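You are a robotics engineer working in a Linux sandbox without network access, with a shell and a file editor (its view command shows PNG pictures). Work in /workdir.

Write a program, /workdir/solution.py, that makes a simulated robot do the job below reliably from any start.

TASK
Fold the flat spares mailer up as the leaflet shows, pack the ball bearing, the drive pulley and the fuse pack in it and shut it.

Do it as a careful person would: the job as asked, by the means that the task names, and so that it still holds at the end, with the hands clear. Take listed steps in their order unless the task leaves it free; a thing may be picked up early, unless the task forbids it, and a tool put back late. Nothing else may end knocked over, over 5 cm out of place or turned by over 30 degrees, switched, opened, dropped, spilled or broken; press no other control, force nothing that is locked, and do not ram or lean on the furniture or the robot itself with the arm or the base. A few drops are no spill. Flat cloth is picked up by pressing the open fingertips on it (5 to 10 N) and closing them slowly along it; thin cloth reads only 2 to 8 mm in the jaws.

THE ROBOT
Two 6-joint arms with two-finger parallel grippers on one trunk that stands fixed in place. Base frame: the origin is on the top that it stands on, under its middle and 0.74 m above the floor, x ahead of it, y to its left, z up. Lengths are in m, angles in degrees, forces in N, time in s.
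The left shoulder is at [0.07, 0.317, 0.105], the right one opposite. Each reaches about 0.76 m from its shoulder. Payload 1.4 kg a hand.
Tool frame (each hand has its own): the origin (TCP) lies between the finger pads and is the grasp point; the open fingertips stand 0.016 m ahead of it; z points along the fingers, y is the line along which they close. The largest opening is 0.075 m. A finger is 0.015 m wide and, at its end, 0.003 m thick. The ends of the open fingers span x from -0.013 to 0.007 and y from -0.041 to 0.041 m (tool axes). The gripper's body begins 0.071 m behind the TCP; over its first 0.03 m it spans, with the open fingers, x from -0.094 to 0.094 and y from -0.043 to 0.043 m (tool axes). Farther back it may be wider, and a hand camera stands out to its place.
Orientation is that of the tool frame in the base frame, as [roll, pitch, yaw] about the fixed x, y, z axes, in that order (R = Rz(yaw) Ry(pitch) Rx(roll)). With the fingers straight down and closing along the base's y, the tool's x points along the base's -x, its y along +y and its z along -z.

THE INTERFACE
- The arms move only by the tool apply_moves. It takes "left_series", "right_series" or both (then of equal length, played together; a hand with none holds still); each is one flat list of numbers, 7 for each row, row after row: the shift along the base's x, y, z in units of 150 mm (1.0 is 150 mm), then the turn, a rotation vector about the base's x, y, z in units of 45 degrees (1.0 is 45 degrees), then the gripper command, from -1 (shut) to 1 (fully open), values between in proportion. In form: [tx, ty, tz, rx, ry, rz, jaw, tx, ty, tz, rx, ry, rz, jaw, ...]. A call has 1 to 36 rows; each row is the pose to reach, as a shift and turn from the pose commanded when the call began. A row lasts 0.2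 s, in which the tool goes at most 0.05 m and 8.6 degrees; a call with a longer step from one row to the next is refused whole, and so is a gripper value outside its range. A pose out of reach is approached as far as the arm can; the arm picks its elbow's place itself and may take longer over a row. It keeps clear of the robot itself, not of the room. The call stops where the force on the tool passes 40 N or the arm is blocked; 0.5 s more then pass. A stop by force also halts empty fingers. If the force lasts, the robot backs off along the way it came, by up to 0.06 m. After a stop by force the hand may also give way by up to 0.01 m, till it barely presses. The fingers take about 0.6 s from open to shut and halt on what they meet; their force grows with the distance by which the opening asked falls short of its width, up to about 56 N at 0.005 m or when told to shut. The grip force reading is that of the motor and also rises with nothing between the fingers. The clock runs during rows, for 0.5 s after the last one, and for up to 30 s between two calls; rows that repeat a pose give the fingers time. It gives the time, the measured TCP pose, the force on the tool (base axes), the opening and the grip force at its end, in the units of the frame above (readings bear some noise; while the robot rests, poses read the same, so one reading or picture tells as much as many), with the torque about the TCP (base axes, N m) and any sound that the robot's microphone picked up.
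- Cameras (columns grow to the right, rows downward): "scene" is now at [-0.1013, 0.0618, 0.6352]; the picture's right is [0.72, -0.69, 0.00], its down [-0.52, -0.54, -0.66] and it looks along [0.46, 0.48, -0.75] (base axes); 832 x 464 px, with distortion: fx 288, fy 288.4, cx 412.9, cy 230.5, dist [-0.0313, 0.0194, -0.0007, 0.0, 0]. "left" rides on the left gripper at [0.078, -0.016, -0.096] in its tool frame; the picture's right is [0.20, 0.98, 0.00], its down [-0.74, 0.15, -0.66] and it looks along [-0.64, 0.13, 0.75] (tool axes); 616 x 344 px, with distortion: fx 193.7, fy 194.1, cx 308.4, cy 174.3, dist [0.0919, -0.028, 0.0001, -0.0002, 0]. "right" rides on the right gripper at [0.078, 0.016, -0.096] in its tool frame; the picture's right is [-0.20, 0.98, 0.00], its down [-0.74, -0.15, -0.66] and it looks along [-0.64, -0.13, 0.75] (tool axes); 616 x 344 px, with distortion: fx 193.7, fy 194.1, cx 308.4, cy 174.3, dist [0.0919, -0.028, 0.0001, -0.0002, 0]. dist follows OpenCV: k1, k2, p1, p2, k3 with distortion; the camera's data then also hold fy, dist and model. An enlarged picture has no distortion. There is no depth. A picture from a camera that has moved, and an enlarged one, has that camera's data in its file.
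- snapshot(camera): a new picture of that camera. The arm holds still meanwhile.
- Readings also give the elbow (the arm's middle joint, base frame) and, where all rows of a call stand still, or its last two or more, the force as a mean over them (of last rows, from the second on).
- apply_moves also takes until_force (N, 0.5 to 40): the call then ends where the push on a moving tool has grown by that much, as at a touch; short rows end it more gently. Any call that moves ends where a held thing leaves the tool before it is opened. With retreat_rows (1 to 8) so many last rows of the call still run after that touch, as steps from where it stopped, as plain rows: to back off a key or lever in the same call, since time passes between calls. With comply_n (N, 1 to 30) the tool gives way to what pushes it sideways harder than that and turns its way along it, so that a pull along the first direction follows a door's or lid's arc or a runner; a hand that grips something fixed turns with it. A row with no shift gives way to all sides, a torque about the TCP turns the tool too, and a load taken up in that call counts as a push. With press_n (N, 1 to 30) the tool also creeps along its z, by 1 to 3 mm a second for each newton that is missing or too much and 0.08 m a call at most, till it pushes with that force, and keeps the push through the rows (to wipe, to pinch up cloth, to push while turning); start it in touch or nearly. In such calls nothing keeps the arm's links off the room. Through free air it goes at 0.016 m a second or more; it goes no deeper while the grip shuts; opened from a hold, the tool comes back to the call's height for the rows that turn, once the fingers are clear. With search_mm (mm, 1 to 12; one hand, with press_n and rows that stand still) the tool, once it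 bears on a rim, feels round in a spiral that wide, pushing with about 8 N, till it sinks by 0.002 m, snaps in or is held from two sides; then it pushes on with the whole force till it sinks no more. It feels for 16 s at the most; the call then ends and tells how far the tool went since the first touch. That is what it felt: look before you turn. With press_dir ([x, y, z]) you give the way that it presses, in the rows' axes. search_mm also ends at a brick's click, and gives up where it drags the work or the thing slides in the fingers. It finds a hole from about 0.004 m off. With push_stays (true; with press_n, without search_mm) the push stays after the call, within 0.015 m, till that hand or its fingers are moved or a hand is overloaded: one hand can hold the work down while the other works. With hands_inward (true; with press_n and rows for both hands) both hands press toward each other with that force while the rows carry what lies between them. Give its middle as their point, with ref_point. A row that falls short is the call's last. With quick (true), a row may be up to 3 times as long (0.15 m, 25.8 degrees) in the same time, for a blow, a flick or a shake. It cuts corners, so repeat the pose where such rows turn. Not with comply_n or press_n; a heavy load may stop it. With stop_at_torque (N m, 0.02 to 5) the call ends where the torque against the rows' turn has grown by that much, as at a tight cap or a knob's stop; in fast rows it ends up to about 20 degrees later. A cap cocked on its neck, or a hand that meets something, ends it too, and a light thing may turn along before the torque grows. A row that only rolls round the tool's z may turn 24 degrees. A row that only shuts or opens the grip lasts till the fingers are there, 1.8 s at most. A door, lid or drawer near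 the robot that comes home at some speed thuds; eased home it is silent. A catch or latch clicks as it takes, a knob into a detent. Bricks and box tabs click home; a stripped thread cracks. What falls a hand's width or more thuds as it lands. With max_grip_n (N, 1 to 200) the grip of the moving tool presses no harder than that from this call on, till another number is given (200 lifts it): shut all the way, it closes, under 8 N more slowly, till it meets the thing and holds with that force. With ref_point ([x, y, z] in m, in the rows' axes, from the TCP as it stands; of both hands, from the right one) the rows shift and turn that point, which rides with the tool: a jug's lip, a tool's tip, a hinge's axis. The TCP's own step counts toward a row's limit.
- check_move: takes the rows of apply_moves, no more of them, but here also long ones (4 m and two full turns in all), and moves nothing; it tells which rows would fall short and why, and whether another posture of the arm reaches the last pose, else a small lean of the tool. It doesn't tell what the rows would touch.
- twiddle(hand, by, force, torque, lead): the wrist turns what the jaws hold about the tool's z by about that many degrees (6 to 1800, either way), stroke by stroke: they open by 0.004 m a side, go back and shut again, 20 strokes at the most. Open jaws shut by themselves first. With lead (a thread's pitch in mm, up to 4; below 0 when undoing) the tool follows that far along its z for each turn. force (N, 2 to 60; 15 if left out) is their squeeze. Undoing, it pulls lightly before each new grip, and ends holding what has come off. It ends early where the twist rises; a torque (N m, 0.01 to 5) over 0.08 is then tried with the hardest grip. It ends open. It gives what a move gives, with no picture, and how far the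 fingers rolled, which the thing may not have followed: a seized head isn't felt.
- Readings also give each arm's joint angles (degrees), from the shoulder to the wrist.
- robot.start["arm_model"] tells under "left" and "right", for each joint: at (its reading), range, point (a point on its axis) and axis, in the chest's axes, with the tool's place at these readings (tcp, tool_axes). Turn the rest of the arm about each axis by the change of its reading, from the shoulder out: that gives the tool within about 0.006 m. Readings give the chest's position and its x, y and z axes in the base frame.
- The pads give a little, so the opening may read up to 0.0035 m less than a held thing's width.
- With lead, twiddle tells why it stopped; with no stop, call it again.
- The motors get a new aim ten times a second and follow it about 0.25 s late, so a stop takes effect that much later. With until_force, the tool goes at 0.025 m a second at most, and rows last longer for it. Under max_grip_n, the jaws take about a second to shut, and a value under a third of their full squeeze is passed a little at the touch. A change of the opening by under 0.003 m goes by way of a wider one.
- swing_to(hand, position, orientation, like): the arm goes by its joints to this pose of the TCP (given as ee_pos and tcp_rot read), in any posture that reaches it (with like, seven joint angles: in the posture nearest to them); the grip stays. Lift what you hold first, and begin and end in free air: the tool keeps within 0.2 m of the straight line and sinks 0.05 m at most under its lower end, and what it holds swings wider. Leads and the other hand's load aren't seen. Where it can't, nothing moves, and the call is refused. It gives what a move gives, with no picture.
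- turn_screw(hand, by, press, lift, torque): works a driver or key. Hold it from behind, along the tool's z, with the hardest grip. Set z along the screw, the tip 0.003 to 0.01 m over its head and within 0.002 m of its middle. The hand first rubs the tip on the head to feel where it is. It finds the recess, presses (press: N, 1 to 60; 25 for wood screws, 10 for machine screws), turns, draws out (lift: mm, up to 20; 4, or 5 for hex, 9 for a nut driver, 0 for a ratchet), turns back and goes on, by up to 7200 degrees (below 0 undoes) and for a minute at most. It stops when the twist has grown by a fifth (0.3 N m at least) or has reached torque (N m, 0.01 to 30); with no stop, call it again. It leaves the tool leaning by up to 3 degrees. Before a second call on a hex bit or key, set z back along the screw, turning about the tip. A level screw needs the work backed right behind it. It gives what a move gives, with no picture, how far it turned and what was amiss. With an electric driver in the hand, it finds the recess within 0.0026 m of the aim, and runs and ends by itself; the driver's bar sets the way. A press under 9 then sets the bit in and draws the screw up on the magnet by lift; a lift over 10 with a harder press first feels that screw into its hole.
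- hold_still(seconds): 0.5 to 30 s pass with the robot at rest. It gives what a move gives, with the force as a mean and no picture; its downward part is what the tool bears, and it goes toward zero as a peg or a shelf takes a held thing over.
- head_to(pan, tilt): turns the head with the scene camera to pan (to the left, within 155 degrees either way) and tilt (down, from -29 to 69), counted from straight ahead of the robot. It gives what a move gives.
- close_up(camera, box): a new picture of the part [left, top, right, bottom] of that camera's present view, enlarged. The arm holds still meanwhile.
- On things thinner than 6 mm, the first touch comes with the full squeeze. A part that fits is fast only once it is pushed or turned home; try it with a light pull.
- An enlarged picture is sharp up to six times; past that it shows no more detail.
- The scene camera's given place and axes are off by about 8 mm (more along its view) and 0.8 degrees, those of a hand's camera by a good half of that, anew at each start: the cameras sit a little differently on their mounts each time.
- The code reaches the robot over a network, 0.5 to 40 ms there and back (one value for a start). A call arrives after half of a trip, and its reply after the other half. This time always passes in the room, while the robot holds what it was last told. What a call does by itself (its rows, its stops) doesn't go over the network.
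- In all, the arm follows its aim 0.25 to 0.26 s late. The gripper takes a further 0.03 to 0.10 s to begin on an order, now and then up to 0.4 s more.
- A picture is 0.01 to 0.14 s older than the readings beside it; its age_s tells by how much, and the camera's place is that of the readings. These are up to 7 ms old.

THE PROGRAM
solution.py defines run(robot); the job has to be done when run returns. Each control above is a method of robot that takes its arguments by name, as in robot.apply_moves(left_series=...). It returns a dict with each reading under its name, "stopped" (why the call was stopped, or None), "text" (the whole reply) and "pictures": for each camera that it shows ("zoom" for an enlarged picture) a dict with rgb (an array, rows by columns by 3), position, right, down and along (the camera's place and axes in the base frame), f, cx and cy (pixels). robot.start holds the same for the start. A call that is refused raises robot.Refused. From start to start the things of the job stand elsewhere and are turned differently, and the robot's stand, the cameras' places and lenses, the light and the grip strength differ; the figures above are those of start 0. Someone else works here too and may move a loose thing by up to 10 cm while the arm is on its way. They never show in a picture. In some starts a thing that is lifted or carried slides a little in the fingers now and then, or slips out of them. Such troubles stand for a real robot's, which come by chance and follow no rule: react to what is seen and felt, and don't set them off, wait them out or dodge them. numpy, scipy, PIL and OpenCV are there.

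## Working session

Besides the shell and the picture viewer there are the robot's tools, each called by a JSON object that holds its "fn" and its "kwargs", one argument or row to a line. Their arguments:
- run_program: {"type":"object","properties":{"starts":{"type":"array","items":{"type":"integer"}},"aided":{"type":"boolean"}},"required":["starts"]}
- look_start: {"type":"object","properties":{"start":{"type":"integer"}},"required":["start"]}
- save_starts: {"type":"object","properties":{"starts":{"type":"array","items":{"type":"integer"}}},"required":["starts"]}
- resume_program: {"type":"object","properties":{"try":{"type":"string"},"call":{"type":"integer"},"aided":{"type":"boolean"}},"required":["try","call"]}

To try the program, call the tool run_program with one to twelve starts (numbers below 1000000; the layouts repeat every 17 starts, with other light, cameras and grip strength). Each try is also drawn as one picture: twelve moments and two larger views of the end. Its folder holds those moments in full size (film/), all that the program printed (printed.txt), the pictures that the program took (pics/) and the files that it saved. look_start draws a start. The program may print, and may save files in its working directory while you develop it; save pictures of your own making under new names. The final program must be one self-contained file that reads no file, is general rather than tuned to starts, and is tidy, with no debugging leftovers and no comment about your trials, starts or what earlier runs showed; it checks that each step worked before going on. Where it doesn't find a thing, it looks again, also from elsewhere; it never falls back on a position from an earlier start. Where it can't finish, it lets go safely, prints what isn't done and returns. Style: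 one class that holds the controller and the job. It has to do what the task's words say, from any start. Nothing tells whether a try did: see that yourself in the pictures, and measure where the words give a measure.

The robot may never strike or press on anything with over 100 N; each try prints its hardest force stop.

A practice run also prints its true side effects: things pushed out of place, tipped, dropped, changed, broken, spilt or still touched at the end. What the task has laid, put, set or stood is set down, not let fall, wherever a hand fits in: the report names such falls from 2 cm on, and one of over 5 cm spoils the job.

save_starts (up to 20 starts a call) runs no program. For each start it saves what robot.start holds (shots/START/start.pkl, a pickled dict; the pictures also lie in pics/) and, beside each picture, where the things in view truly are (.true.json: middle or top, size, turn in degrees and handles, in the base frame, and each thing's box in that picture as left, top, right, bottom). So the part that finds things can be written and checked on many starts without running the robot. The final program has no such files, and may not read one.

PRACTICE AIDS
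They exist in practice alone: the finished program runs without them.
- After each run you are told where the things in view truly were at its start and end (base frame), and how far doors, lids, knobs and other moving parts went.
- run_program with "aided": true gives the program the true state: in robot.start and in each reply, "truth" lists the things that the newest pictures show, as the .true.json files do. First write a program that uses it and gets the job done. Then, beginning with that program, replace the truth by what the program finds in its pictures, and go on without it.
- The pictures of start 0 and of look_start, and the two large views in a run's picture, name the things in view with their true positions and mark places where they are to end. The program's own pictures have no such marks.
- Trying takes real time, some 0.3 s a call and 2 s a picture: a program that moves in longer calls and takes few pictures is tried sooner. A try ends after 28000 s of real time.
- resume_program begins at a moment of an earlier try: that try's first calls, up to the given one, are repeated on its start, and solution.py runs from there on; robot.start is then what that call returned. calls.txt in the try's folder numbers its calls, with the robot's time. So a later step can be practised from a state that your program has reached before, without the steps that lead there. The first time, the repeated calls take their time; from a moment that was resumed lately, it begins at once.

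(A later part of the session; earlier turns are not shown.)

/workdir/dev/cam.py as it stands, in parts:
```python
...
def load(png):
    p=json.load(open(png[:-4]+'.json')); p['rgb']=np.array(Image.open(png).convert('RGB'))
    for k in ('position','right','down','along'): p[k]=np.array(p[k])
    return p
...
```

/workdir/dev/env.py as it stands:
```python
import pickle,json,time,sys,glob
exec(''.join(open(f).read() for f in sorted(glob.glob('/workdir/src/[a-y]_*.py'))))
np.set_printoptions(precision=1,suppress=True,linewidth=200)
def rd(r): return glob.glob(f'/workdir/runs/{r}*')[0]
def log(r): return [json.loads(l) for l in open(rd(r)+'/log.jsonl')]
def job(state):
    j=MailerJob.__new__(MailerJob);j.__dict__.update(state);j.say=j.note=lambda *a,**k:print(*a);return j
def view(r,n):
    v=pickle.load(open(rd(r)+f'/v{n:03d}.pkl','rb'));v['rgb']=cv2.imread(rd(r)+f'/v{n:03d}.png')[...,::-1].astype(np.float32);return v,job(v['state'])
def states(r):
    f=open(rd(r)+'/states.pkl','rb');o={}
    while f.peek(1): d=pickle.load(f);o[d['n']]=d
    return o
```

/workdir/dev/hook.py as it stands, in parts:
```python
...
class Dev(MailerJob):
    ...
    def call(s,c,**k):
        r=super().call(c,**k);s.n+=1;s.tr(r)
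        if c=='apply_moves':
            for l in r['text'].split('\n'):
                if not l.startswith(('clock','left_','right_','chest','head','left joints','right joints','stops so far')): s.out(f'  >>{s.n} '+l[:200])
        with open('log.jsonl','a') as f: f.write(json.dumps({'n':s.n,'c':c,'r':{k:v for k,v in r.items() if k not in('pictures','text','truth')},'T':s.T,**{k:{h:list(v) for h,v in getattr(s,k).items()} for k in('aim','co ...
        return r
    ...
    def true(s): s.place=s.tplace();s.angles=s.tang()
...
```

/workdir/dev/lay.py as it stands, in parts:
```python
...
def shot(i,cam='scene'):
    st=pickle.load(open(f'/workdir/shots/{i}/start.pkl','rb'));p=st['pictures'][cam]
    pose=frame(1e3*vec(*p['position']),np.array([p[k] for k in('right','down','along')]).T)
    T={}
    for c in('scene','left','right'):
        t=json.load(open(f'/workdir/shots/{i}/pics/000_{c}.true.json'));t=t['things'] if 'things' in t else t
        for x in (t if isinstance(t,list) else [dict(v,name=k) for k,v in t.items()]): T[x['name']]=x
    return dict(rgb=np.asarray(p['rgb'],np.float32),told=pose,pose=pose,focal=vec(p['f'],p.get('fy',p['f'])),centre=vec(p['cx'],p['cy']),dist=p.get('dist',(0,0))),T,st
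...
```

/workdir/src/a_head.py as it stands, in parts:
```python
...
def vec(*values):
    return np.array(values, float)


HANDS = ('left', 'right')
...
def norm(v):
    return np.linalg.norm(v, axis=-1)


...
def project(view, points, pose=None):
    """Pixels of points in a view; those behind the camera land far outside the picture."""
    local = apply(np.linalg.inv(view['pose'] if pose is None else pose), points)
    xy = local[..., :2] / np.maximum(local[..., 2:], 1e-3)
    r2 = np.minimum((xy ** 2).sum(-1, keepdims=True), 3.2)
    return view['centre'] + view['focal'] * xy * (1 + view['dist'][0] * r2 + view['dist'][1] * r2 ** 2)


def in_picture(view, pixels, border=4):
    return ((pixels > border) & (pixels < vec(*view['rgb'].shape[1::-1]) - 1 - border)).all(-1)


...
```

{"fn": "resume_program", "kwargs": {
  "try": "068_start38",
  "call": 200,
  "aided": true
}}

```text
start 38: the program ran to its end; ended at 837 s after 88 calls; force stops 0; side effects: kit box right dust is still touched; kit box lid is still touched; kit box flap is still touched; picture: runs/069_start38/film.png
truly, at the start (base frame, m): flat spares mailer middle [0.258, 0.089, 0.002], turned -12.0 degrees; ball bearing middle [0.223, 0.487, 0.009], turned 112.0 degrees; flat spares mailer inside top [0.258, 0.09, 0.003], turned -12.0 degrees; drive pulley middle [0.384, -0.153, 0.009], turned -179.0 degrees; fuse pack middle [0.193, 0.609, 0.009], turned 1.0 degrees; flat spares mailer right lid wing middle [0.398, 0.248, 0.002], turned to 0.0 degrees (shut 90.0, open 0.0); flat spares mailer lid flap middle [0.312, 0.348, 0.002], turned to 0.0 degrees (shut 90.0, open 0.0); flat spares mailer lid middle [0.295, 0.266, 0.002], turned to -0.0 degrees (shut 90.0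, open 0.0); flat spares mailer right back ear middle [0.39, 0.156, 0.002], turned to 0.0 degrees (shut 90.0, open 0.0); flat spares mailer back wall middle [0.277, 0.18, 0.002], turned to -0.0 degrees (shut 90.0, open 0.0); flat spares mailer left lid wing middle [0.193, 0.29, 0.002], turned to 0.0 degrees (shut 90.0, open 0.0); flat spares mailer right side middle [0.371, 0.065, 0.002], turned to 0.0 degrees (shut 90.0, open 0.0); flat spares mailer left back ear middle [0.164, 0.203, 0.002], turned to 0.0 degrees (shut 90.0, open 0.0); flat spares mailer right front ear middle [0.352, -0.028, 0.002], turned to -0.0 degrees (shut 90.0, open 0.0); flat spares mailer inner wall middle [0.228, -0.056, 0.002], turned to 0.0 degrees (shut 90.0, open 0.0); flat spares mailer left side middle [0.145, 0.112, 0.002], turned to 0.0 degrees (shut 90.0, open 0.0)
truly, at the end (base frame, m): flat spares mailer middle [0.35, -0.21, 0.016], turned -180.0 degrees; ball bearing middle [0.223, 0.487, 0.009], turned 112.0 degrees; flat spares mailer inside top [0.35, -0.212, 0.017], turned -180.0 degrees; drive pulley middle [0.395, -0.306, 0.009], turned -154.0 degrees; fuse pack middle [0.193, 0.609, 0.009], turned 1.0 degrees; flat spares mailer right lid wing middle [0.271, -0.288, 0.139], turned to 61.1 degrees (shut 90.0, open 0.0); flat spares mailer right back ear middle [0.29, -0.275, 0.05], turned to 92.0 degrees (shut 90.0, open 0.0); flat spares mailer lid middle [0.366, -0.303, 0.123], turned to 25.5 degrees (shut 90.0, open 0.0); flat spares mailer lid flap middle [0.374, -0.286, 0.186], turned to 92.3 degrees (shut 90.0, open 0.0); flat spares mailer right side middle [0.262, -0.21, 0.052], turned to 88.9 degrees (shut 90.0, open 0.0); flat spares mailer back wall middle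 [0.354, -0.29, 0.038], turned to 61.4 degrees (shut 90.0, open 0.0); flat spares mailer right front ear middle [0.291, -0.144, 0.047], turned to 89.6 degrees (shut 90.0, open 0.0); flat spares mailer left back ear middle [0.417, -0.274, 0.031], turned to 92.1 degrees (shut 90.0, open 0.0); flat spares mailer left lid wing middle [0.453, -0.285, 0.114], turned to 87.1 degrees (shut 90.0, open 0.0); flat spares mailer wall top middle [0.356, -0.143, 0.062], turned to 83.6 degrees (shut 90.0, open 0.0); flat spares mailer inner wall middle [0.353, -0.148, 0.039], turned to 95.5 degrees (shut 90.0, open 0.0)
truly, parts that move: flat spares mailer right lid wing turns from 90 (shut) to 0 (open) degrees: 0 at the start, 0 to 147.7 on the way, 61.1 at the end; flat spares mailer lid flap turns from 90 (shut) to 0 (open) degrees: 0 at the start, -2.9 to 137.1 on the way, 92.3 at the end; flat spares mailer lid turns from 90 (shut) to 0 (open) degrees: -0 at the start, -1.3 to 40.7 on the way, 25.5 at the end; flat spares mailer right back ear turns from 90 (shut) to 0 (open) degrees: 0 at the start, -32.6 to 156 on the way, 92 at the end; flat spares mailer back wall turns from 90 (shut) to 0 (open) degrees: -0 at the start, -0.9 to 90.6 on the way, 61.4 at the end; flat spares mailer left lid wing turns from 90 (shut) to 0 (open) degrees: 0 at the start, 0 to 147.2 on the way, 87.1 at the end; flat spares mailer right side turns from 90 (shut) to 0 (open) degrees: 0 at the start, 0 to 147.8 on the way, 88.9 at the end; flat spares mailer left back ear turns from 90 (shut) to 0 (open) degrees: 0 at the start, -33.6 to 156.2 on the way, 92.1 at the end
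FAILED 288 the mailer is not to be made out
```

```bash
cd /workdir && cat runs/069*/say.txt
```

```text
obs201 [281.3 30.2 -89.6] err[ 2.1 -0.5 -0.2] 0.95
[203] lifted l:[-92. 7.9 58.] F[-1 2 -2] o2 r:[97.7 270.8 8.3] F[0 2 2] o75 | 299,24,30,-91,7 bw=-1
[205] down l:[-90.2 11.7 74.6] F[0 0 -4] o25 r:[54.2 271.5 8.6] F[3 -13 0] o75 | 298,25,3,-90,1 bw=3 l=2
[213] 58,271.9,-10.9 F1,-2,-5 9/7/0 ;207 57,268.8,-10.1 F-1,11,-0 18/12/0 ;208 58,268.3,-8.7 F-1,12,2 31/12/0 ;209 58,267.4,-6.7 F-1,11,2 44/12/1 ;210 57,266.8,-4.0 F-1,9,2 57/11/1 ;211 56,266.0,-2.6 F-0,8,3 70/11/1 ;212 57,267.5,-3.0 F0,6,2 84/11/1 ;213 | 298,24,1,-90,0 bw=84 l=11
  >>214 the left forearm leant on something, up to 5 N
[214] pinched r:[56.3 66.1 200.7] F[0 -2 2] o2 | 298,24,1,-90,0 bw=84 l=8 lf=-3
[224] 56,269.8,3.9 F-3,-8,0 68/7/8 ;216 55,270.1,3.7 F-0,-0,4 63/7/19 ;217 55,270.4,3.0 F-0,-1,4 55/7/36 ;218 55,271.3,2.5 F0,7,1 49/6/54 ;219 55,270.4,1.2 F1,7,2 46/5/71 ;220 55,269.4,0.8 F0,3,2 44/4/88 ;221 55,268.2,0.7 F2,0,5 42/4/104 ;222 54,267.2,1.1 F1,1,4 39/3/120 ;223 55,266.2,1.4 F-1,0,4 36/3/136 ;224 | 298,24,1,-91,0 bw=36 l=3 lf=136
obs229 [281.4 29.7 -89.4] err[ 2.2 -0. -0.1] 0.96 back=40-3 flap=81+0
[231] pinched -0.1 l:[-104.5 154.1 79.8] F[-1 -3 3] o3 | 297,20,2,-90,0 llw=20 lf=81
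[233] over l:[-68.2 148.2 92.6] F[-6 -4 0] o3 | 304,11,2,-89,0 llw=116 l=4
obs236 [283. 28.4 -88.6] err[ 2. -0.3 -0.1] 0.95 back=35-5 lw=68-3
obs236 [283. 28.4 -88.6] err[ 2. -0.3 -0.1] 0.95 back=35-5 lw=68-3
[238] pinched -0.1 r:[106. 167.1 72.9] F[0 -6 1] o2 | 300,23,6,-90,4 bw=34 llw=68 l=2 rlw=22
[240] over r:[71.7 159.2 85.2] F[8 -7 -1] o2 | 303,33,6,-91,4 l=4 rlw=116
obs243 [276.1 24.2 -89.1] err[ 1.2 -0.4 0.1] 0.95 back=34-4 rw=68-2
[246] pinched -0.2 r:[-85.8 136.4 65.2] F[5 -4 -1] o2 | 295,18,4,-89,1 bw=33 llw=95 l=-1 rbe=92 rlw=68
[248] over r:[-70.9 140. 56.3] F[-1 0 4] o2 | 297,8,4,-88,1 llw=147 l=1
obs252 [283.2 31.4 -88.7] err[ 2.1 -0.1 -0. ] 0.95 back=33-5 lw=88-3
[255] pinched -0.2 l:[87.7 139.4 61.8] F[-5 -6 0] o3 | 300,25,6,-91,3 bw=32 lbe=92 llw=87 l=-1 rlw=95
[257] over l:[71. 141.3 52.6] F[1 -1 3] o3 | 299,39,6,-92,3 l=1 rlw=148
obs261 [285.5 28.3 -90.3] err[ 2.2 -0.3 0. ] 0.95 back=34-5 rw=88-3
[261] folded | 302,22,2,-91,0 bw=34 l=-1 rlw=88
  >>274 stopped in row 2 (right hand): the held thing left the tool; the commanded pose is now the measured one
[275] 77,192.1,-5.0 F-1,10,1 46/0/81 ;264 74,191.1,-3.4 F-1,8,1 63/2/81 ;265 69,192.9,-3.7 F1,8,1 82/5/81 ;266 65,195.3,-4.2 F1,8,2 91/13/81 ;267 63,195.9,-3.9 F2,3,-3 90/23/81 ;268 60,194.1,-5.9 F2,4,-3 91/33/81 ;269 58,193.9,-3.7 F4,-2,-2 90/41/81 ;270 54,213.9,30.1 F-1,8,4 91/41/81 ;271 54,207.3,35.5 F-0,6,4 91/41/81 ;272 54,198.5,27.1 F6,-4,3 90/37/90 ;273 52,195.9,26.0 F1,4,2 90/36/80 ;275 | 295,20,2,-95,0 bw=90 ls=92 l=36
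[282] 52,193.3,25.5 F-0,5,6 91/36/85 ;277 51,192.8,26.3 F-1,5,8 90/37/86 ;278 51,189.1,25.5 F5,-3,6 91/36/90 ;279 50,186.3,27.3 F3,-3,5 91/34/94 ;280 52,186.8,32.3 F4,-2,3 91/39/81 ;281 52,185.9,32.9 F4,-3,6 90/35/82 ;282 | 286,30,2,-97,0 l=35 lf=82
obs287 [305.5 64.8 -88.9] err[-31.9 266.9 89.1] 0.15 lid=26+69
obs288 [306.8 -36.7 -87.9] err[-29.5 165.4 90.1] 0.25 lid=26+69
[288] FAILED the mailer is not to be made out l:[-272.4 -42. 105.4] F[-1 0 -3] o0 r:[328.3 -33.1 113.1] F[-2 5 2] o75 | 350,-210,16,-180,8 bw=61 l=26 lf=92 rlw=61
[288] end t= 835.8 | 350,-210,16,-180,8
```

```bash
cd /workdir && ls runs/069*/film runs/069*/ | head -60; cat dev/sheet.py; sed -n 260,290p runs/069*/calls.txt | cut -c1-100
```

```text
runs/069_start38/:
calls.txt
film
film.png
log.jsonl
pics
printed.txt
say.txt
solution.py
states.pkl
v201.pkl
v201.png
v229.pkl
v229.png
v236.pkl
v236.png
v243.pkl
v243.png
v252.pkl
v252.png
v261.pkl
v261.png
v287.pkl
v287.png
v288.pkl
v288.png

runs/069_start38/film:
00_125s.png
01_155s.png
02_188s.png
03_229s.png
04_271s.png
05_326s.png
06_369s.png
07_445s.png
08_525s.png
09_628s.png
10_747s.png
11_837s.png
import sys
from PIL import Image, ImageDraw
def sheet(files,out,cols=3,w=640):
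    ims=[Image.open(f).convert('RGB') for f in files]
    h=int(w*ims[0].height/ims[0].width)
    rows=(len(ims)+cols-1)//cols
    S=Image.new('RGB',(cols*w,rows*h))
    for i,(im,f) in enumerate(zip(ims,files)):
        im=im.resize((w,h),Image.LANCZOS); ImageDraw.Draw(im).text((3,3),f[-32:],fill=(255,0,0))
        S.paste(im,((i%cols)*w,(i//cols)*h))
    S.save(out)
if __name__=='__main__':
    sheet(sys.argv[4:],sys.argv[1],int(sys.argv[2]),int(sys.argv[3]))
260 791.7 s apply_moves
261 791.7 s close_up
262 798.6 s apply_moves
263 802.8 s apply_moves
264 804.4 s apply_moves
265 805.9 s apply_moves
266 807.4 s apply_moves
267 808.8 s apply_moves
268 809.7 s apply_moves
269 810.6 s apply_moves
270 811.8 s apply_moves
271 812.9 s apply_moves
272 814.0 s apply_moves
273 815.0 s apply_moves
274 816.3 s apply_moves
275 817.5 s apply_moves
276 819.4 s apply_moves
277 820.9 s apply_moves
278 821.8 s apply_moves
279 822.7 s apply_moves
280 823.7 s apply_moves
281 824.6 s apply_moves
282 825.5 s apply_moves
283 830.3 s apply_moves
284 831.1 s swing_to
285 835.0 s apply_moves
286 835.8 s swing_to
287 835.8 s close_up
288 836.9 s close_up
```

View /workdir/runs/069_start38/film.png

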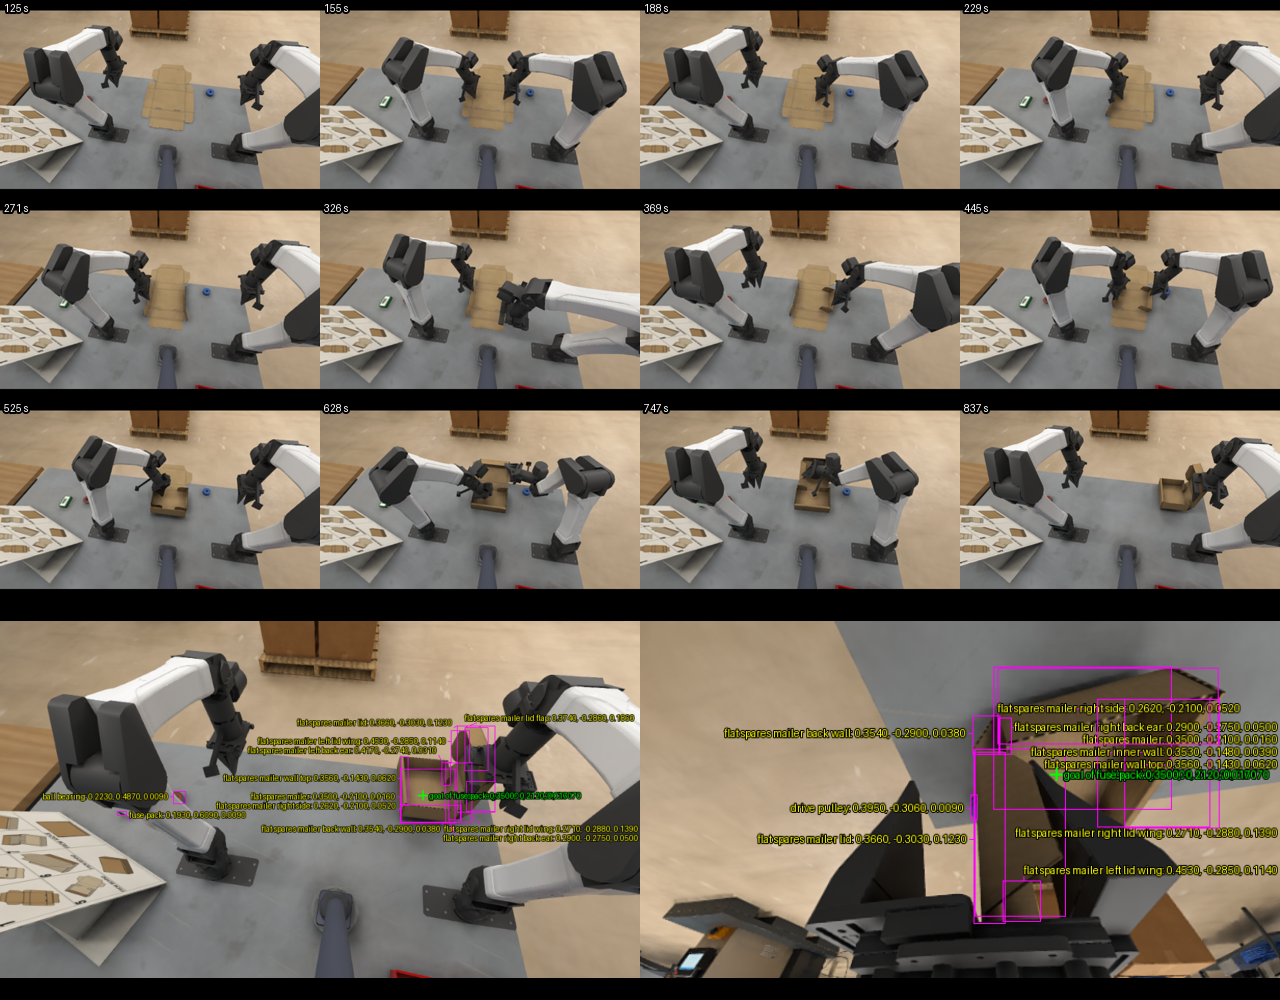

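```bash
cd /workdir && cat > dev/ang.py <<'E'
# ang.py run a b : true panel angles per call
exec(open('/workdir/dev/env.py').read())
for l in log(sys.argv[1]):
    if int(sys.argv[2])<=l['n']<=int(sys.argv[3]):
        T=l['T'];m=T['flat spares mailer']
        print(l['n'],(1e3*vec(*m['centre'])).round(),m['yaw'],m['tilt'],' '.join(''.join(w[0] for w in k.split())+f'={t["now"]:.0f}' for k,t in sorted(T.items()) if 'now' in t))
E
python3 dev/ang.py 069 261 275; python3 dev/ang.py 062 318 331
```

```text
261 [302.  22.   2.] -91.0 0 bw=34 fw=89 iw=95 lbe=92 lfe=90 llw=87 ls=90 l=-1 lf=81 rbe=92 rfe=90 rlw=88 rs=89 wt=84
262 [302.  22.   2.] -91.0 0 bw=34 fw=89 iw=95 lbe=92 lfe=90 llw=87 ls=90 l=-1 lf=81 rbe=92 rfe=90 rlw=88 rs=89 wt=84
263 [307.  26.   2.] -88.0 0 bw=34 fw=89 iw=95 lbe=92 lfe=90 llw=87 ls=92 l=-0 lf=81 rbe=92 rfe=90 rlw=88 rs=89 wt=84
264 [307.  26.   2.] -88.0 0 bw=46 fw=89 iw=95 lbe=92 lfe=90 llw=87 ls=92 l=0 lf=81 rbe=92 rfe=90 rlw=88 rs=89 wt=84
265 [307.  26.   2.] -88.0 0 bw=63 fw=89 iw=96 lbe=92 lfe=90 llw=87 ls=92 l=2 lf=81 rbe=92 rfe=90 rlw=88 rs=89 wt=84
266 [307.  26.   2.] -88.0 0 bw=82 fw=89 iw=96 lbe=92 lfe=90 llw=87 ls=92 l=5 lf=81 rbe=92 rfe=90 rlw=88 rs=89 wt=84
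267 [305.  24.   3.] -89.0 1 bw=91 fw=89 iw=96 lbe=92 lfe=90 llw=87 ls=92 l=13 lf=81 rbe=92 rfe=90 rlw=88 rs=89 wt=84
268 [304.  24.   3.] -90.0 1 bw=90 fw=89 iw=96 lbe=92 lfe=90 llw=87 ls=92 l=23 lf=81 rbe=92 rfe=90 rlw=88 rs=89 wt=84
269 [303.  23.   3.] -90.0 1 bw=91 fw=89 iw=96 lbe=92 lfe=90 llw=87 ls=92 l=33 lf=81 rbe=92 rfe=90 rlw=88 rs=89 wt=84
270 [302.  23.   2.] -90.0 0 bw=90 fw=89 iw=96 lbe=92 lfe=90 llw=87 ls=92 l=41 lf=81 rbe=92 rfe=90 rlw=88 rs=89 wt=84
271 [300.  22.   2.] -92.0 0 bw=91 fw=89 iw=96 lbe=92 lfe=90 llw=87 ls=92 l=41 lf=81 rbe=92 rfe=90 rlw=88 rs=89 wt=84
272 [299.  22.   2.] -92.0 0 bw=91 fw=89 iw=96 lbe=92 lfe=90 llw=87 ls=92 l=41 lf=81 rbe=92 rfe=90 rlw=88 rs=89 wt=84
273 [297.  21.   1.] -94.0 0 bw=90 fw=89 iw=96 lbe=92 lfe=90 llw=87 ls=92 l=37 lf=90 rbe=92 rfe=90 rlw=88 rs=89 wt=84
274 [295.  20.   2.] -95.0 0 bw=91 fw=89 iw=96 lbe=92 lfe=90 llw=87 ls=92 l=35 lf=86 rbe=92 rfe=90 rlw=88 rs=89 wt=84
275 [295.  20.   2.] -95.0 0 bw=90 fw=89 iw=96 lbe=92 lfe=90 llw=87 ls=92 l=36 lf=80 rbe=92 rfe=90 rlw=88 rs=89 wt=84
319 [284.  37.   2.] -85.0 0 bw=33 fw=89 iw=95 lbe=94 lfe=90 llw=86 ls=89 l=-1 lf=80 rbe=94 rfe=90 rlw=87 rs=89 wt=84
320 [284.  37.   2.] -85.0 0 bw=33 fw=89 iw=95 lbe=94 lfe=90 llw=86 ls=89 l=-1 lf=80 rbe=94 rfe=90 rlw=87 rs=89 wt=84
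321 [283.  36.   3.] -85.0 1 bw=91 fw=89 iw=95 lbe=94 lfe=90 llw=86 ls=89 l=9 lf=80 rbe=94 rfe=90 rlw=87 rs=89 wt=84
322 [281.  34.   3.] -87.0 1 bw=91 fw=89 iw=95 lbe=94 lfe=90 llw=86 ls=89 l=18 lf=80 rbe=94 rfe=90 rlw=87 rs=89 wt=84
323 [281.  34.   3.] -87.0 1 bw=91 fw=89 iw=95 lbe=94 lfe=90 llw=86 ls=89 l=30 lf=80 rbe=94 rfe=90 rlw=87 rs=89 wt=84
324 [280.  34.   3.] -87.0 1 bw=92 fw=89 iw=95 lbe=94 lfe=90 llw=86 ls=89 l=38 lf=80 rbe=94 rfe=90 rlw=87 rs=89 wt=84
325 [280.  34.   2.] -87.0 0 bw=91 fw=89 iw=95 lbe=94 lfe=90 llw=86 ls=89 l=52 lf=80 rbe=94 rfe=90 rlw=87 rs=89 wt=84
326 [279.  34.   2.] -88.0 0 bw=91 fw=89 iw=95 lbe=94 lfe=90 llw=87 ls=89 l=62 lf=80 rbe=94 rfe=90 rlw=87 rs=89 wt=84
327 [279.  34.   2.] -88.0 0 bw=87 fw=89 iw=95 lbe=94 lfe=90 llw=87 ls=89 l=65 lf=86 rbe=94 rfe=90 rlw=87 rs=89 wt=84
328 [279.  34.   2.] -87.0 0 bw=89 fw=89 iw=95 lbe=94 lfe=90 llw=87 ls=89 l=64 lf=105 rbe=94 rfe=90 rlw=87 rs=89 wt=84
329 [279.  34.   2.] -88.0 0 bw=90 fw=89 iw=95 lbe=94 lfe=90 llw=87 ls=89 l=63 lf=112 rbe=94 rfe=90 rlw=87 rs=89 wt=84
330 [279.  34.   2.] -88.0 0 bw=90 fw=89 iw=95 lbe=94 lfe=90 llw=87 ls=89 l=63 lf=113 rbe=94 rfe=90 rlw=87 rs=89 wt=84
331 [279.  34.   2.] -88.0 0 bw=90 fw=89 iw=95 lbe=94 lfe=90 llw=87 ls=89 l=63 lf=113 rbe=94 rfe=90 rlw=87 rs=89 wt=84
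```

View /workdir/runs/069_start38/v261.png

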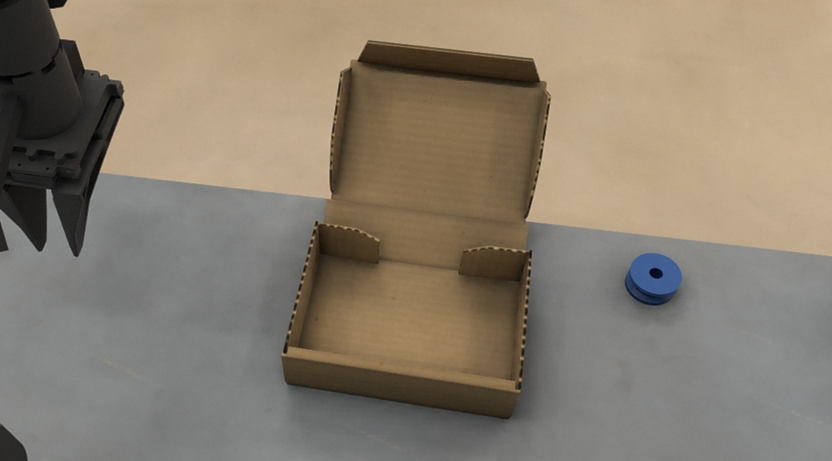

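```bash
cd /workdir
cat > solution.py <<'E'
def run(robot):
    def show(r):
        print(round(r['clock']),' '.join(t['name'][19:]+'=%.1f'%t['now'] for t in r.get('truth') or [] if 'now' in t and ('lid' in t['name'] or 'back wall' in t['name'])))
    print(robot.start['left_ee_pos'],robot.start['right_ee_pos'])
    for s in (1,5,10,30,30,30):
        robot.hold_still(seconds=s); show(robot.snapshot(camera='scene'))
E
tail -5 runs/063*/say.txt
```

```text
[338] r:[56.4 -54.6 56.2] F[4 -5 -1] o75 | 273,29,2,-90,0
[342] 54,231.5,-3.8 F3,-5,1 91/89/92 ;339 54,229.7,-11.2 F2,-5,2 91/92/88 ;340 53,230.6,-10.7 F3,-6,7 89/94/86 ;341 53,229.6,-11.1 F1,-4,12 88/95/85 ;342 | 272,28,2,-90,0 bw=88 llw=88 l=95 lf=85 rlw=88 wt=84
[343] r:[56.4 -53.9 57.1] F[1 -4 12] o75 | 272,28,2,-90,0
[346] 49,229.5,-15.2 F-3,5,2 87/95/84 ;344 45,223.6,-27.8 F-1,-1,-4 87/95/84 ;345 43,222.2,-38.3 F1,-5,-3 87/95/84 ;346 | 272,28,2,-90,0
[347] end t= 924.1 | 272,28,2,-90,0
```

{"fn": "resume_program", "kwargs": {
  "try": "063_start4",
  "call": 347,
  "aided": true
}}

```text
start 4: the program crashed; ended at 926 s after 2 calls; force stops 0; side effects: none; picture: runs/070_start4/film.png
truly, at the start (base frame, m): flat spares mailer middle [0.258, 0.089, 0.002], turned -12.0 degrees; ball bearing middle [0.223, 0.487, 0.009], turned 112.0 degrees; flat spares mailer inside top [0.258, 0.09, 0.003], turned -12.0 degrees; drive pulley middle [0.384, -0.153, 0.009], turned -179.0 degrees; fuse pack middle [0.193, 0.609, 0.009], turned 1.0 degrees; flat spares mailer right lid wing middle [0.398, 0.248, 0.002], turned to 0.0 degrees (shut 90.0, open 0.0); flat spares mailer lid flap middle [0.312, 0.348, 0.002], turned to 0.0 degrees (shut 90.0, open 0.0); flat spares mailer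 lid middle [0.295, 0.266, 0.002], turned to -0.0 degrees (shut 90.0, open 0.0); flat spares mailer right back ear middle [0.39, 0.156, 0.002], turned to 0.0 degrees (shut 90.0, open 0.0); flat spares mailer back wall middle [0.277, 0.18, 0.002], turned to -0.0 degrees (shut 90.0, open 0.0); flat spares mailer left lid wing middle [0.193, 0.29, 0.002], turned to 0.0 degrees (shut 90.0, open 0.0); flat spares mailer right side middle [0.371, 0.065, 0.002], turned to 0.0 degrees (shut 90.0, open 0.0); flat spares mailer left back ear middle [0.164, 0.203, 0.002], turned to 0.0 degrees (shut 90.0, open 0.0); flat spares mailer right front ear middle [0.352, -0.028, 0.002], turned to -0.0 degrees (shut 90.0, open 0.0); flat spares mailer inner wall middle [0.228, -0.056, 0.002], turned to 0.0 degrees (shut 90.0, open 0.0); flat spares mailer left side middle [0.145, 0.112, 0.002], turned to 0.0 degrees (shut 90.0, open 0.0)
truly, at the end (base frame, m): flat spares mailer middle [0.272, 0.028, 0.002], turned -90.0 degrees; ball bearing middle [0.223, 0.487, 0.009], turned 112.0 degrees; flat spares mailer inside top [0.273, 0.028, 0.003], turned -90.0 degrees; drive pulley middle [0.39, -0.168, 0.009], turned -171.0 degrees; fuse pack middle [0.193, 0.609, 0.009], turned 1.0 degrees; flat spares mailer left side middle [0.271, 0.12, 0.026], turned to 89.7 degrees (shut 90.0, open 0.0); flat spares mailer left lid wing middle [0.276, 0.116, 0.028], turned to 87.8 degrees (shut 90.0, open 0.0); flat spares mailer left front ear middle [0.205, 0.091, 0.026], turned to 89.6 degrees (shut 90.0, open 0.0); flat spares mailer wall top middle [0.205, 0.028, 0.05], turned to 84.0 degrees (shut 90.0, open 0.0); flat spares mailer lid middle [0.278, 0.028, 0.046], turned to 95.2 degrees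 (shut 90.0, open 0.0); flat spares mailer right lid wing middle [0.277, -0.059, 0.028], turned to 87.8 degrees (shut 90.0, open 0.0); flat spares mailer right side middle [0.272, -0.063, 0.026], turned to 89.7 degrees (shut 90.0, open 0.0); flat spares mailer inner wall middle [0.209, 0.028, 0.027], turned to 95.1 degrees (shut 90.0, open 0.0); flat spares mailer lid flap middle [0.214, 0.028, 0.023], turned to 84.5 degrees (shut 90.0, open 0.0); flat spares mailer front wall middle [0.202, 0.028, 0.026], turned to 89.4 degrees (shut 90.0, open 0.0); flat spares mailer right back ear middle [0.338, -0.036, 0.026], turned to 89.4 degrees (shut 90.0, open 0.0)
truly, parts that move: flat spares mailer right lid wing turns from 90 (shut) to 0 (open) degrees: 0 at the start, 0 to 87.8 on the way, 87.8 at the end; flat spares mailer lid flap turns from 90 (shut) to 0 (open) degrees: 0 at the start, 0 to 113.1 on the way, 84.5 at the end; flat spares mailer lid turns from 90 (shut) to 0 (open) degrees: -0 at the start, -0 to 95.2 on the way, 95.2 at the end; flat spares mailer right back ear turns from 90 (shut) to 0 (open) degrees: 0 at the start, 0 to 93.5 on the way, 89.4 at the end; flat spares mailer back wall turns from 90 (shut) to 0 (open) degrees: -0 at the start, -0 to 90.6 on the way, 87.7 at the end; flat spares mailer left lid wing turns from 90 (shut) to 0 (open) degrees: 0 at the start, 0 to 87.8 on the way, 87.8 at the end; flat spares mailer right side turns from 90 (shut) to 0 (open) degrees: 0 at the start, 0 to 89.7 on the way, 89.7 at the end; flat spares mailer left back ear turns from 90 (shut) to 0 (open) degrees: 0 at the start, 0 to 0 on the way, 0 at the end
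[0.2228, 0.1594, 0.0624] [0.2396, -0.0258, 0.0989]
Traceback (most recent call last):
  File "solution.py", line 6, in run
    robot.hold_still(seconds=s); show(robot.snapshot(camera='scene'))
                                 ~~~~^^^^^^^^^^^^^^^^^^^^^^^^^^^^^^^^
  File "solution.py", line 3, in show
    print(round(r['clock']),' '.join(t['name'][19:]+'=%.1f'%t['now'] for t in r.get('truth') or [] if 'now' in t and ('lid' in t['name'] or 'back wall' in t['name'])))
                ~^^^^^^^^^
KeyError: 'clock'
```

```bash
cd /workdir && sed -i "s/round(r\['clock'\])/s/" solution.py
```

```text
(no output)
```

{"fn": "resume_program", "kwargs": {
  "try": "063_start4",
  "call": 347,
  "aided": true
}}

```text
start 4: the program ran to its end; ended at 1033 s after 12 calls; force stops 0; side effects: none; picture: runs/071_start4/film.png
truly, at the start (base frame, m): flat spares mailer middle [0.258, 0.089, 0.002], turned -12.0 degrees; ball bearing middle [0.223, 0.487, 0.009], turned 112.0 degrees; flat spares mailer inside top [0.258, 0.09, 0.003], turned -12.0 degrees; drive pulley middle [0.384, -0.153, 0.009], turned -179.0 degrees; fuse pack middle [0.193, 0.609, 0.009], turned 1.0 degrees; flat spares mailer right lid wing middle [0.398, 0.248, 0.002], turned to 0.0 degrees (shut 90.0, open 0.0); flat spares mailer lid flap middle [0.312, 0.348, 0.002], turned to 0.0 degrees (shut 90.0, open 0.0); flat spares mailer lid middle [0.295, 0.266, 0.002], turned to -0.0 degrees (shut 90.0, open 0.0); flat spares mailer right back ear middle [0.39, 0.156, 0.002], turned to 0.0 degrees (shut 90.0, open 0.0); flat spares mailer back wall middle [0.277, 0.18, 0.002], turned to -0.0 degrees (shut 90.0, open 0.0); flat spares mailer left lid wing middle [0.193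, 0.29, 0.002], turned to 0.0 degrees (shut 90.0, open 0.0); flat spares mailer right side middle [0.371, 0.065, 0.002], turned to 0.0 degrees (shut 90.0, open 0.0); flat spares mailer left back ear middle [0.164, 0.203, 0.002], turned to 0.0 degrees (shut 90.0, open 0.0); flat spares mailer right front ear middle [0.352, -0.028, 0.002], turned to -0.0 degrees (shut 90.0, open 0.0); flat spares mailer inner wall middle [0.228, -0.056, 0.002], turned to 0.0 degrees (shut 90.0, open 0.0); flat spares mailer left side middle [0.145, 0.112, 0.002], turned to 0.0 degrees (shut 90.0, open 0.0)
truly, at the end (base frame, m): ball bearing middle [0.223, 0.487, 0.009], turned 112.0 degrees; flat spares mailer inside top [0.273, 0.028, 0.003], turned -90.0 degrees; drive pulley middle [0.39, -0.168, 0.009], turned -171.0 degrees; fuse pack middle [0.193, 0.609, 0.009], turned 1.0 degrees; flat spares mailer left side middle [0.271, 0.12, 0.026], turned to 89.7 degrees (shut 90.0, open 0.0); flat spares mailer left lid wing middle [0.276, 0.116, 0.028], turned to 87.8 degrees (shut 90.0, open 0.0); flat spares mailer left front ear middle [0.205, 0.091, 0.026], turned to 89.6 degrees (shut 90.0, open 0.0); flat spares mailer wall top middle [0.205, 0.028, 0.05], turned to 84.0 degrees (shut 90.0, open 0.0); flat spares mailer lid middle [0.278, 0.028, 0.046], turned to 95.2 degrees (shut 90.0, open 0.0); flat spares mailer right lid wing middle [0.277, -0.059, 0.028], turned to 87.8 degrees (shut 90.0, open 0.0); flat spares mailer right side middle [0.272, -0.063, 0.026], turned to 89.7 degrees (shut 90.0, open 0.0); flat spares mailer inner wall middle [0.209, 0.028, 0.027], turned to 95.1 degrees (shut 90.0, open 0.0); flat spares mailer lid flap middle [0.214, 0.028, 0.023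], turned to 84.5 degrees (shut 90.0, open 0.0); flat spares mailer front wall middle [0.202, 0.028, 0.026], turned to 89.4 degrees (shut 90.0, open 0.0); flat spares mailer back wall middle [0.342, 0.028, 0.026], turned to 87.7 degrees (shut 90.0, open 0.0)
truly, parts that move: flat spares mailer right lid wing turns from 90 (shut) to 0 (open) degrees: 0 at the start, 0 to 87.8 on the way, 87.8 at the end; flat spares mailer lid flap turns from 90 (shut) to 0 (open) degrees: 0 at the start, 0 to 84.5 on the way, 84.5 at the end; flat spares mailer lid turns from 90 (shut) to 0 (open) degrees: -0 at the start, -0 to 95.2 on the way, 95.2 at the end; flat spares mailer right back ear turns from 90 (shut) to 0 (open) degrees: 0 at the start, 0 to 0 on the way, 0 at the end; flat spares mailer back wall turns from 90 (shut) to 0 (open) degrees: -0 at the start, -0 to 87.7 on the way, 87.7 at the end; flat spares mailer left lid wing turns from 90 (shut) to 0 (open) degrees: 0 at the start, 0 to 87.8 on the way, 87.8 at the end; flat spares mailer right side turns from 90 (shut) to 0 (open) degrees: 0 at the start, 0 to 89.7 on the way, 89.7 at the end; flat spares mailer left back ear turns from 90 (shut) to 0 (open) degrees: 0 at the start, 0 to 0 on the way, 0 at the end
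[0.2228, 0.1594, 0.0624] [0.2396, -0.0258, 0.0989]
1 left lid wing=87.8 lid=95.2 right lid wing=87.8 lid flap=84.5 back wall=87.7
5 left lid wing=87.8 lid=95.2 right lid wing=87.8 lid flap=84.5 back wall=87.7
10 left lid wing=87.8 lid=95.2 right lid wing=87.8 lid flap=84.5 back wall=87.7
30 left lid wing=87.8 lid=95.2 right lid wing=87.8 lid flap=84.5 back wall=87.7
30 left lid wing=87.8 lid=95.2 right lid wing=87.8 lid flap=84.5 back wall=87.7
30 left lid wing=87.8 lid=95.2 right lid wing=87.8 lid flap=84.5 back wall=87.7
```

```bash
cd /workdir; cat dev/lay.py; ls shots shots/0 shots/0/pics; python3 - <<'E'
exec(open('/workdir/dev/env.py').read())
import glob,json
for i in range(17):
    T={}
    for f in glob.glob(f'/workdir/shots/{i}/pics/*.true.json'):
        d=json.load(open(f))
        for t in (d if isinstance(d,list) else d['things']): T.setdefault(t['name'],[t,''])[1]+=f.split('_')[-1][0]
    s=pickle.load(open(f'/workdir/shots/{i}/start.pkl','rb'))
    print(i,s['head pan, tilt'] if 'head pan, tilt' in s else '',' '.join(f"{k.split()[-1]}:{T[k][0]['centre'][0]*1e3:.0f},{T[k][0]['centre'][1]*1e3:.0f},{T[k][0]['yaw']:.0f}({T[k][1]})" for k in ('flat spares mailer','ball bearing','drive pulley','fuse pack') if k in T),[k for k in T if 'mailer' not in k and k not in('ball bearing','drive pulley','fuse pack')])
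print(T['fuse pack'])
E
```

```text
exec(open('/workdir/dev/env.py').read())
def shot(i,cam='scene'):
    st=pickle.load(open(f'/workdir/shots/{i}/start.pkl','rb'));p=st['pictures'][cam]
    pose=frame(1e3*vec(*p['position']),np.array([p[k] for k in('right','down','along')]).T)
    T={}
    for c in('scene','left','right'):
        t=json.load(open(f'/workdir/shots/{i}/pics/000_{c}.true.json'));t=t['things'] if 'things' in t else t
        for x in (t if isinstance(t,list) else [dict(v,name=k) for k,v in t.items()]): T[x['name']]=x
    return dict(rgb=np.asarray(p['rgb'],np.float32),told=pose,pose=pose,focal=vec(p['f'],p.get('fy',p['f'])),centre=vec(p['cx'],p['cy']),dist=p.get('dist',(0,0))),T,st
if __name__=='__main__':
    ims=[]
    for i in range(17):
        v,T,st=shot(i);im=plan_view(v,MAP_GRID,3).astype(np.uint8)
        cv2.polylines(im,[to_map(apply(flat_frame(WORK_SPOT),OUTLINE))],True,(255,255,0))
        for k,c in(('ball bearing',(255,0,0)),('drive pulley',(0,80,255)),('fuse pack',(0,255,0))):
            if k in T: cv2.circle(im,tuple(map(int,to_map(1e3*vec(*T[k].get('centre',T[k].get('middle')))))),10,c,2)
        im=np.ascontiguousarray(im.transpose(1,0,2)[::-1,::-1]);cv2.putText(im,str(i),(4,20),0,.7,(255,255,255),2);ims.append(im)
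    ims+=[0*im]*3
    cv2.imwrite('/workdir/view/a.png',np.vstack([np.hstack(ims[k:k+4]) for k in range(0,20,4)])[...,::-1])
shots:
0
1
10
11
12
13
14
15
16
2
3
4
5
6
7
8
9

shots/0:
pics
start.pkl

shots/0/pics:
000_left.json
000_left.png
000_left.true.json
000_right.json
000_right.png
000_right.true.json
000_scene.json
000_scene.png
000_scene.true.json
0 [46.5, 48.6] mailer:200,208,95(srl) bearing:303,433,164(srl) pulley:269,4,158(srl) pack:357,532,-174(srl) ['leaflet']
1 [-11.7, 61.6] mailer:145,-132,98(srl) bearing:367,86,-63(srl) pulley:378,-230,-45(srl) pack:344,182,-97(srl) []
2 [15.1, 50.6] mailer:254,200,94(srl) bearing:405,453,162(srl) pulley:432,-58,132(srl) pack:292,459,-107(srl) ['leaflet']
3 [17.5, 59.7] mailer:251,-16,106(srl) bearing:285,240,78(srl) pulley:282,-204,-61(srl) pack:197,356,-122(srl) []
4 [28.2, 59.6] mailer:258,89,-12(srl) bearing:223,487,112(srl) pulley:384,-153,-179(srl) pack:193,609,1(srl) []
5 [17.9, 58.6] mailer:223,298,98(srl) bearing:293,485,-24(srl) pulley:340,26,76(srl) pack:400,509,132(srl) ['leaflet']
6 [-34.2, 54.1] mailer:229,-296,169(srl) bearing:20,-149,140(srl) pulley:343,-527,26(srl) pack:253,-21,-166(srl) []
7 [21.9, 38.7] mailer:305,336,90(srl) bearing:342,722,133(srl) pulley:376,11,-78(srl) pack:233,538,0(srl) []
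8 [7.6, 61.1] mailer:293,279,105(srl) bearing:299,454,9(srl) pulley:297,49,-166(srl) pack:437,499,85(srl) ['leaflet']
9 [25.3, 54.7] mailer:214,222,77(srl) bearing:241,473,-59(srl) pulley:399,29,111(srl) pack:333,463,-168(srl) ['leaflet']
10 [25.4, 64.7] mailer:318,157,172(srl) bearing:511,312,-86(srl) pulley:76,-81,-47(srl) pack:422,434,-170(srl) []
11 [-5.6, 55.2] mailer:339,46,49(srl) bearing:626,148,-39(srl) pulley:221,-181,-166(srl) pack:430,354,-70(srl) []
12 [16.3, 66.3] mailer:160,82,-65(srl) bearing:43,-106,-71(srl) pulley:2,481,-38(srl) pack:145,-188,-38(srl) ['leaflet', 'parts carton', 'parts bin']
13 [50.6, 56.9] mailer:223,242,95(srl) bearing:364,515,-45(srl) pulley:414,117,46(srl) pack:282,604,-65(srl) []
14 [40.0, 60.8] mailer:269,290,70(srl) bearing:242,493,123(srl) pulley:238,101,144(srl) pack:149,597,-25(srl) []
15 [20.6, 57.4] mailer:257,215,20(srl) bearing:406,395,0(srl) pulley:439,276,-13(srl) pack:351,535,-95(srl) []
16 [17.3, 54.6] mailer:208,143,60(srl) bearing:380,452,107(srl) pulley:392,9,-170(srl) pack:171,511,73(srl) []
[{'name': 'fuse pack', 'centre': [0.171, 0.511, 0.009], 'size': [0.07, 0.04, 0.018], 'yaw': 73.0, 'tilt': 0, 'foot_top_z': [0.0, 0.018], 'box': [226, 231, 261, 261]}, 'srl']
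```

```bash
cd /workdir && python3 dev/lay.py && python3 -c "
from PIL import Image;print(Image.open('/workdir/view/a.png').size)"
```

```text
(1720, 1200)
```

View /workdir/view/a.png

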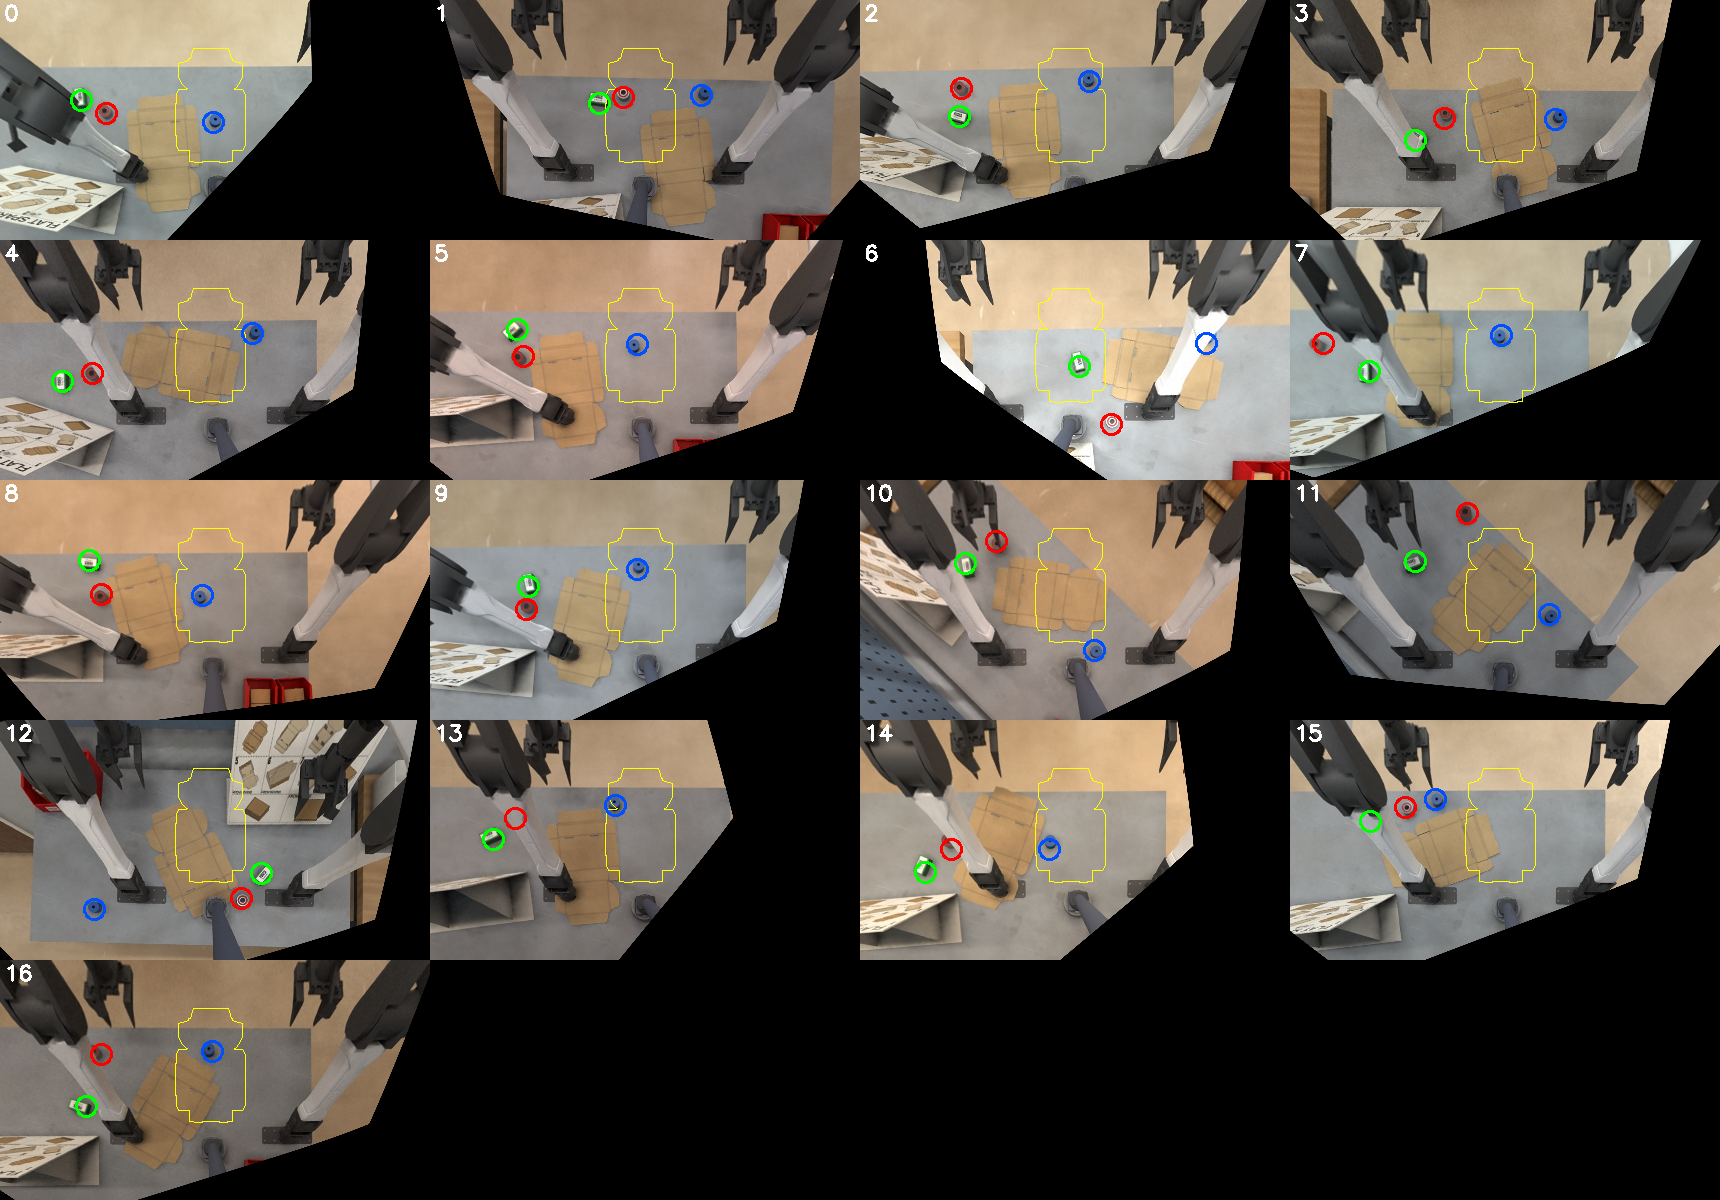

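```bash
cd /workdir && cat > dev/t.py <<'E'
__name__='x';exec(open('/workdir/dev/lay.py').read())
rows=[]
for k in('ball bearing','drive pulley','fuse pack'):
    r=[]
    for i in range(17):
        v,T,st=shot(i);p=project(v,1e3*vec(*T[k]['centre']))
        r.append(cv2.resize(cv2.getRectSubPix(v['rgb'].astype(np.uint8),(44,44),tuple(map(float,p))),(96,96),interpolation=cv2.INTER_CUBIC))
    rows.append(np.hstack(r))
r=[]
for i in range(17):
  for cam in HANDS:
    v,T,st=shot(i,cam)
    for k in('ball bearing','drive pulley','fuse pack'):
        c=1e3*vec(*T[k]['centre']);p=project(v,c);d=norm(c-v['pose'][:3,3])
        if in_picture(v,p,20) and d<330: r.append((k,cv2.resize(cv2.getRectSubPix(v['rgb'].astype(np.uint8),(80,80),tuple(map(float,p))),(96,96),interpolation=cv2.INTER_CUBIC)))
r=[x for _,x in sorted(r,key=lambda a:a[0])];print(len(r));r+=[0*r[0]]*34
rows+=[np.hstack(r[:17]),np.hstack(r[17:34])]
cv2.imwrite('/workdir/view/a.png',np.vstack(rows)[...,::-1])
E
python3 dev/t.py
```

```text
17
```

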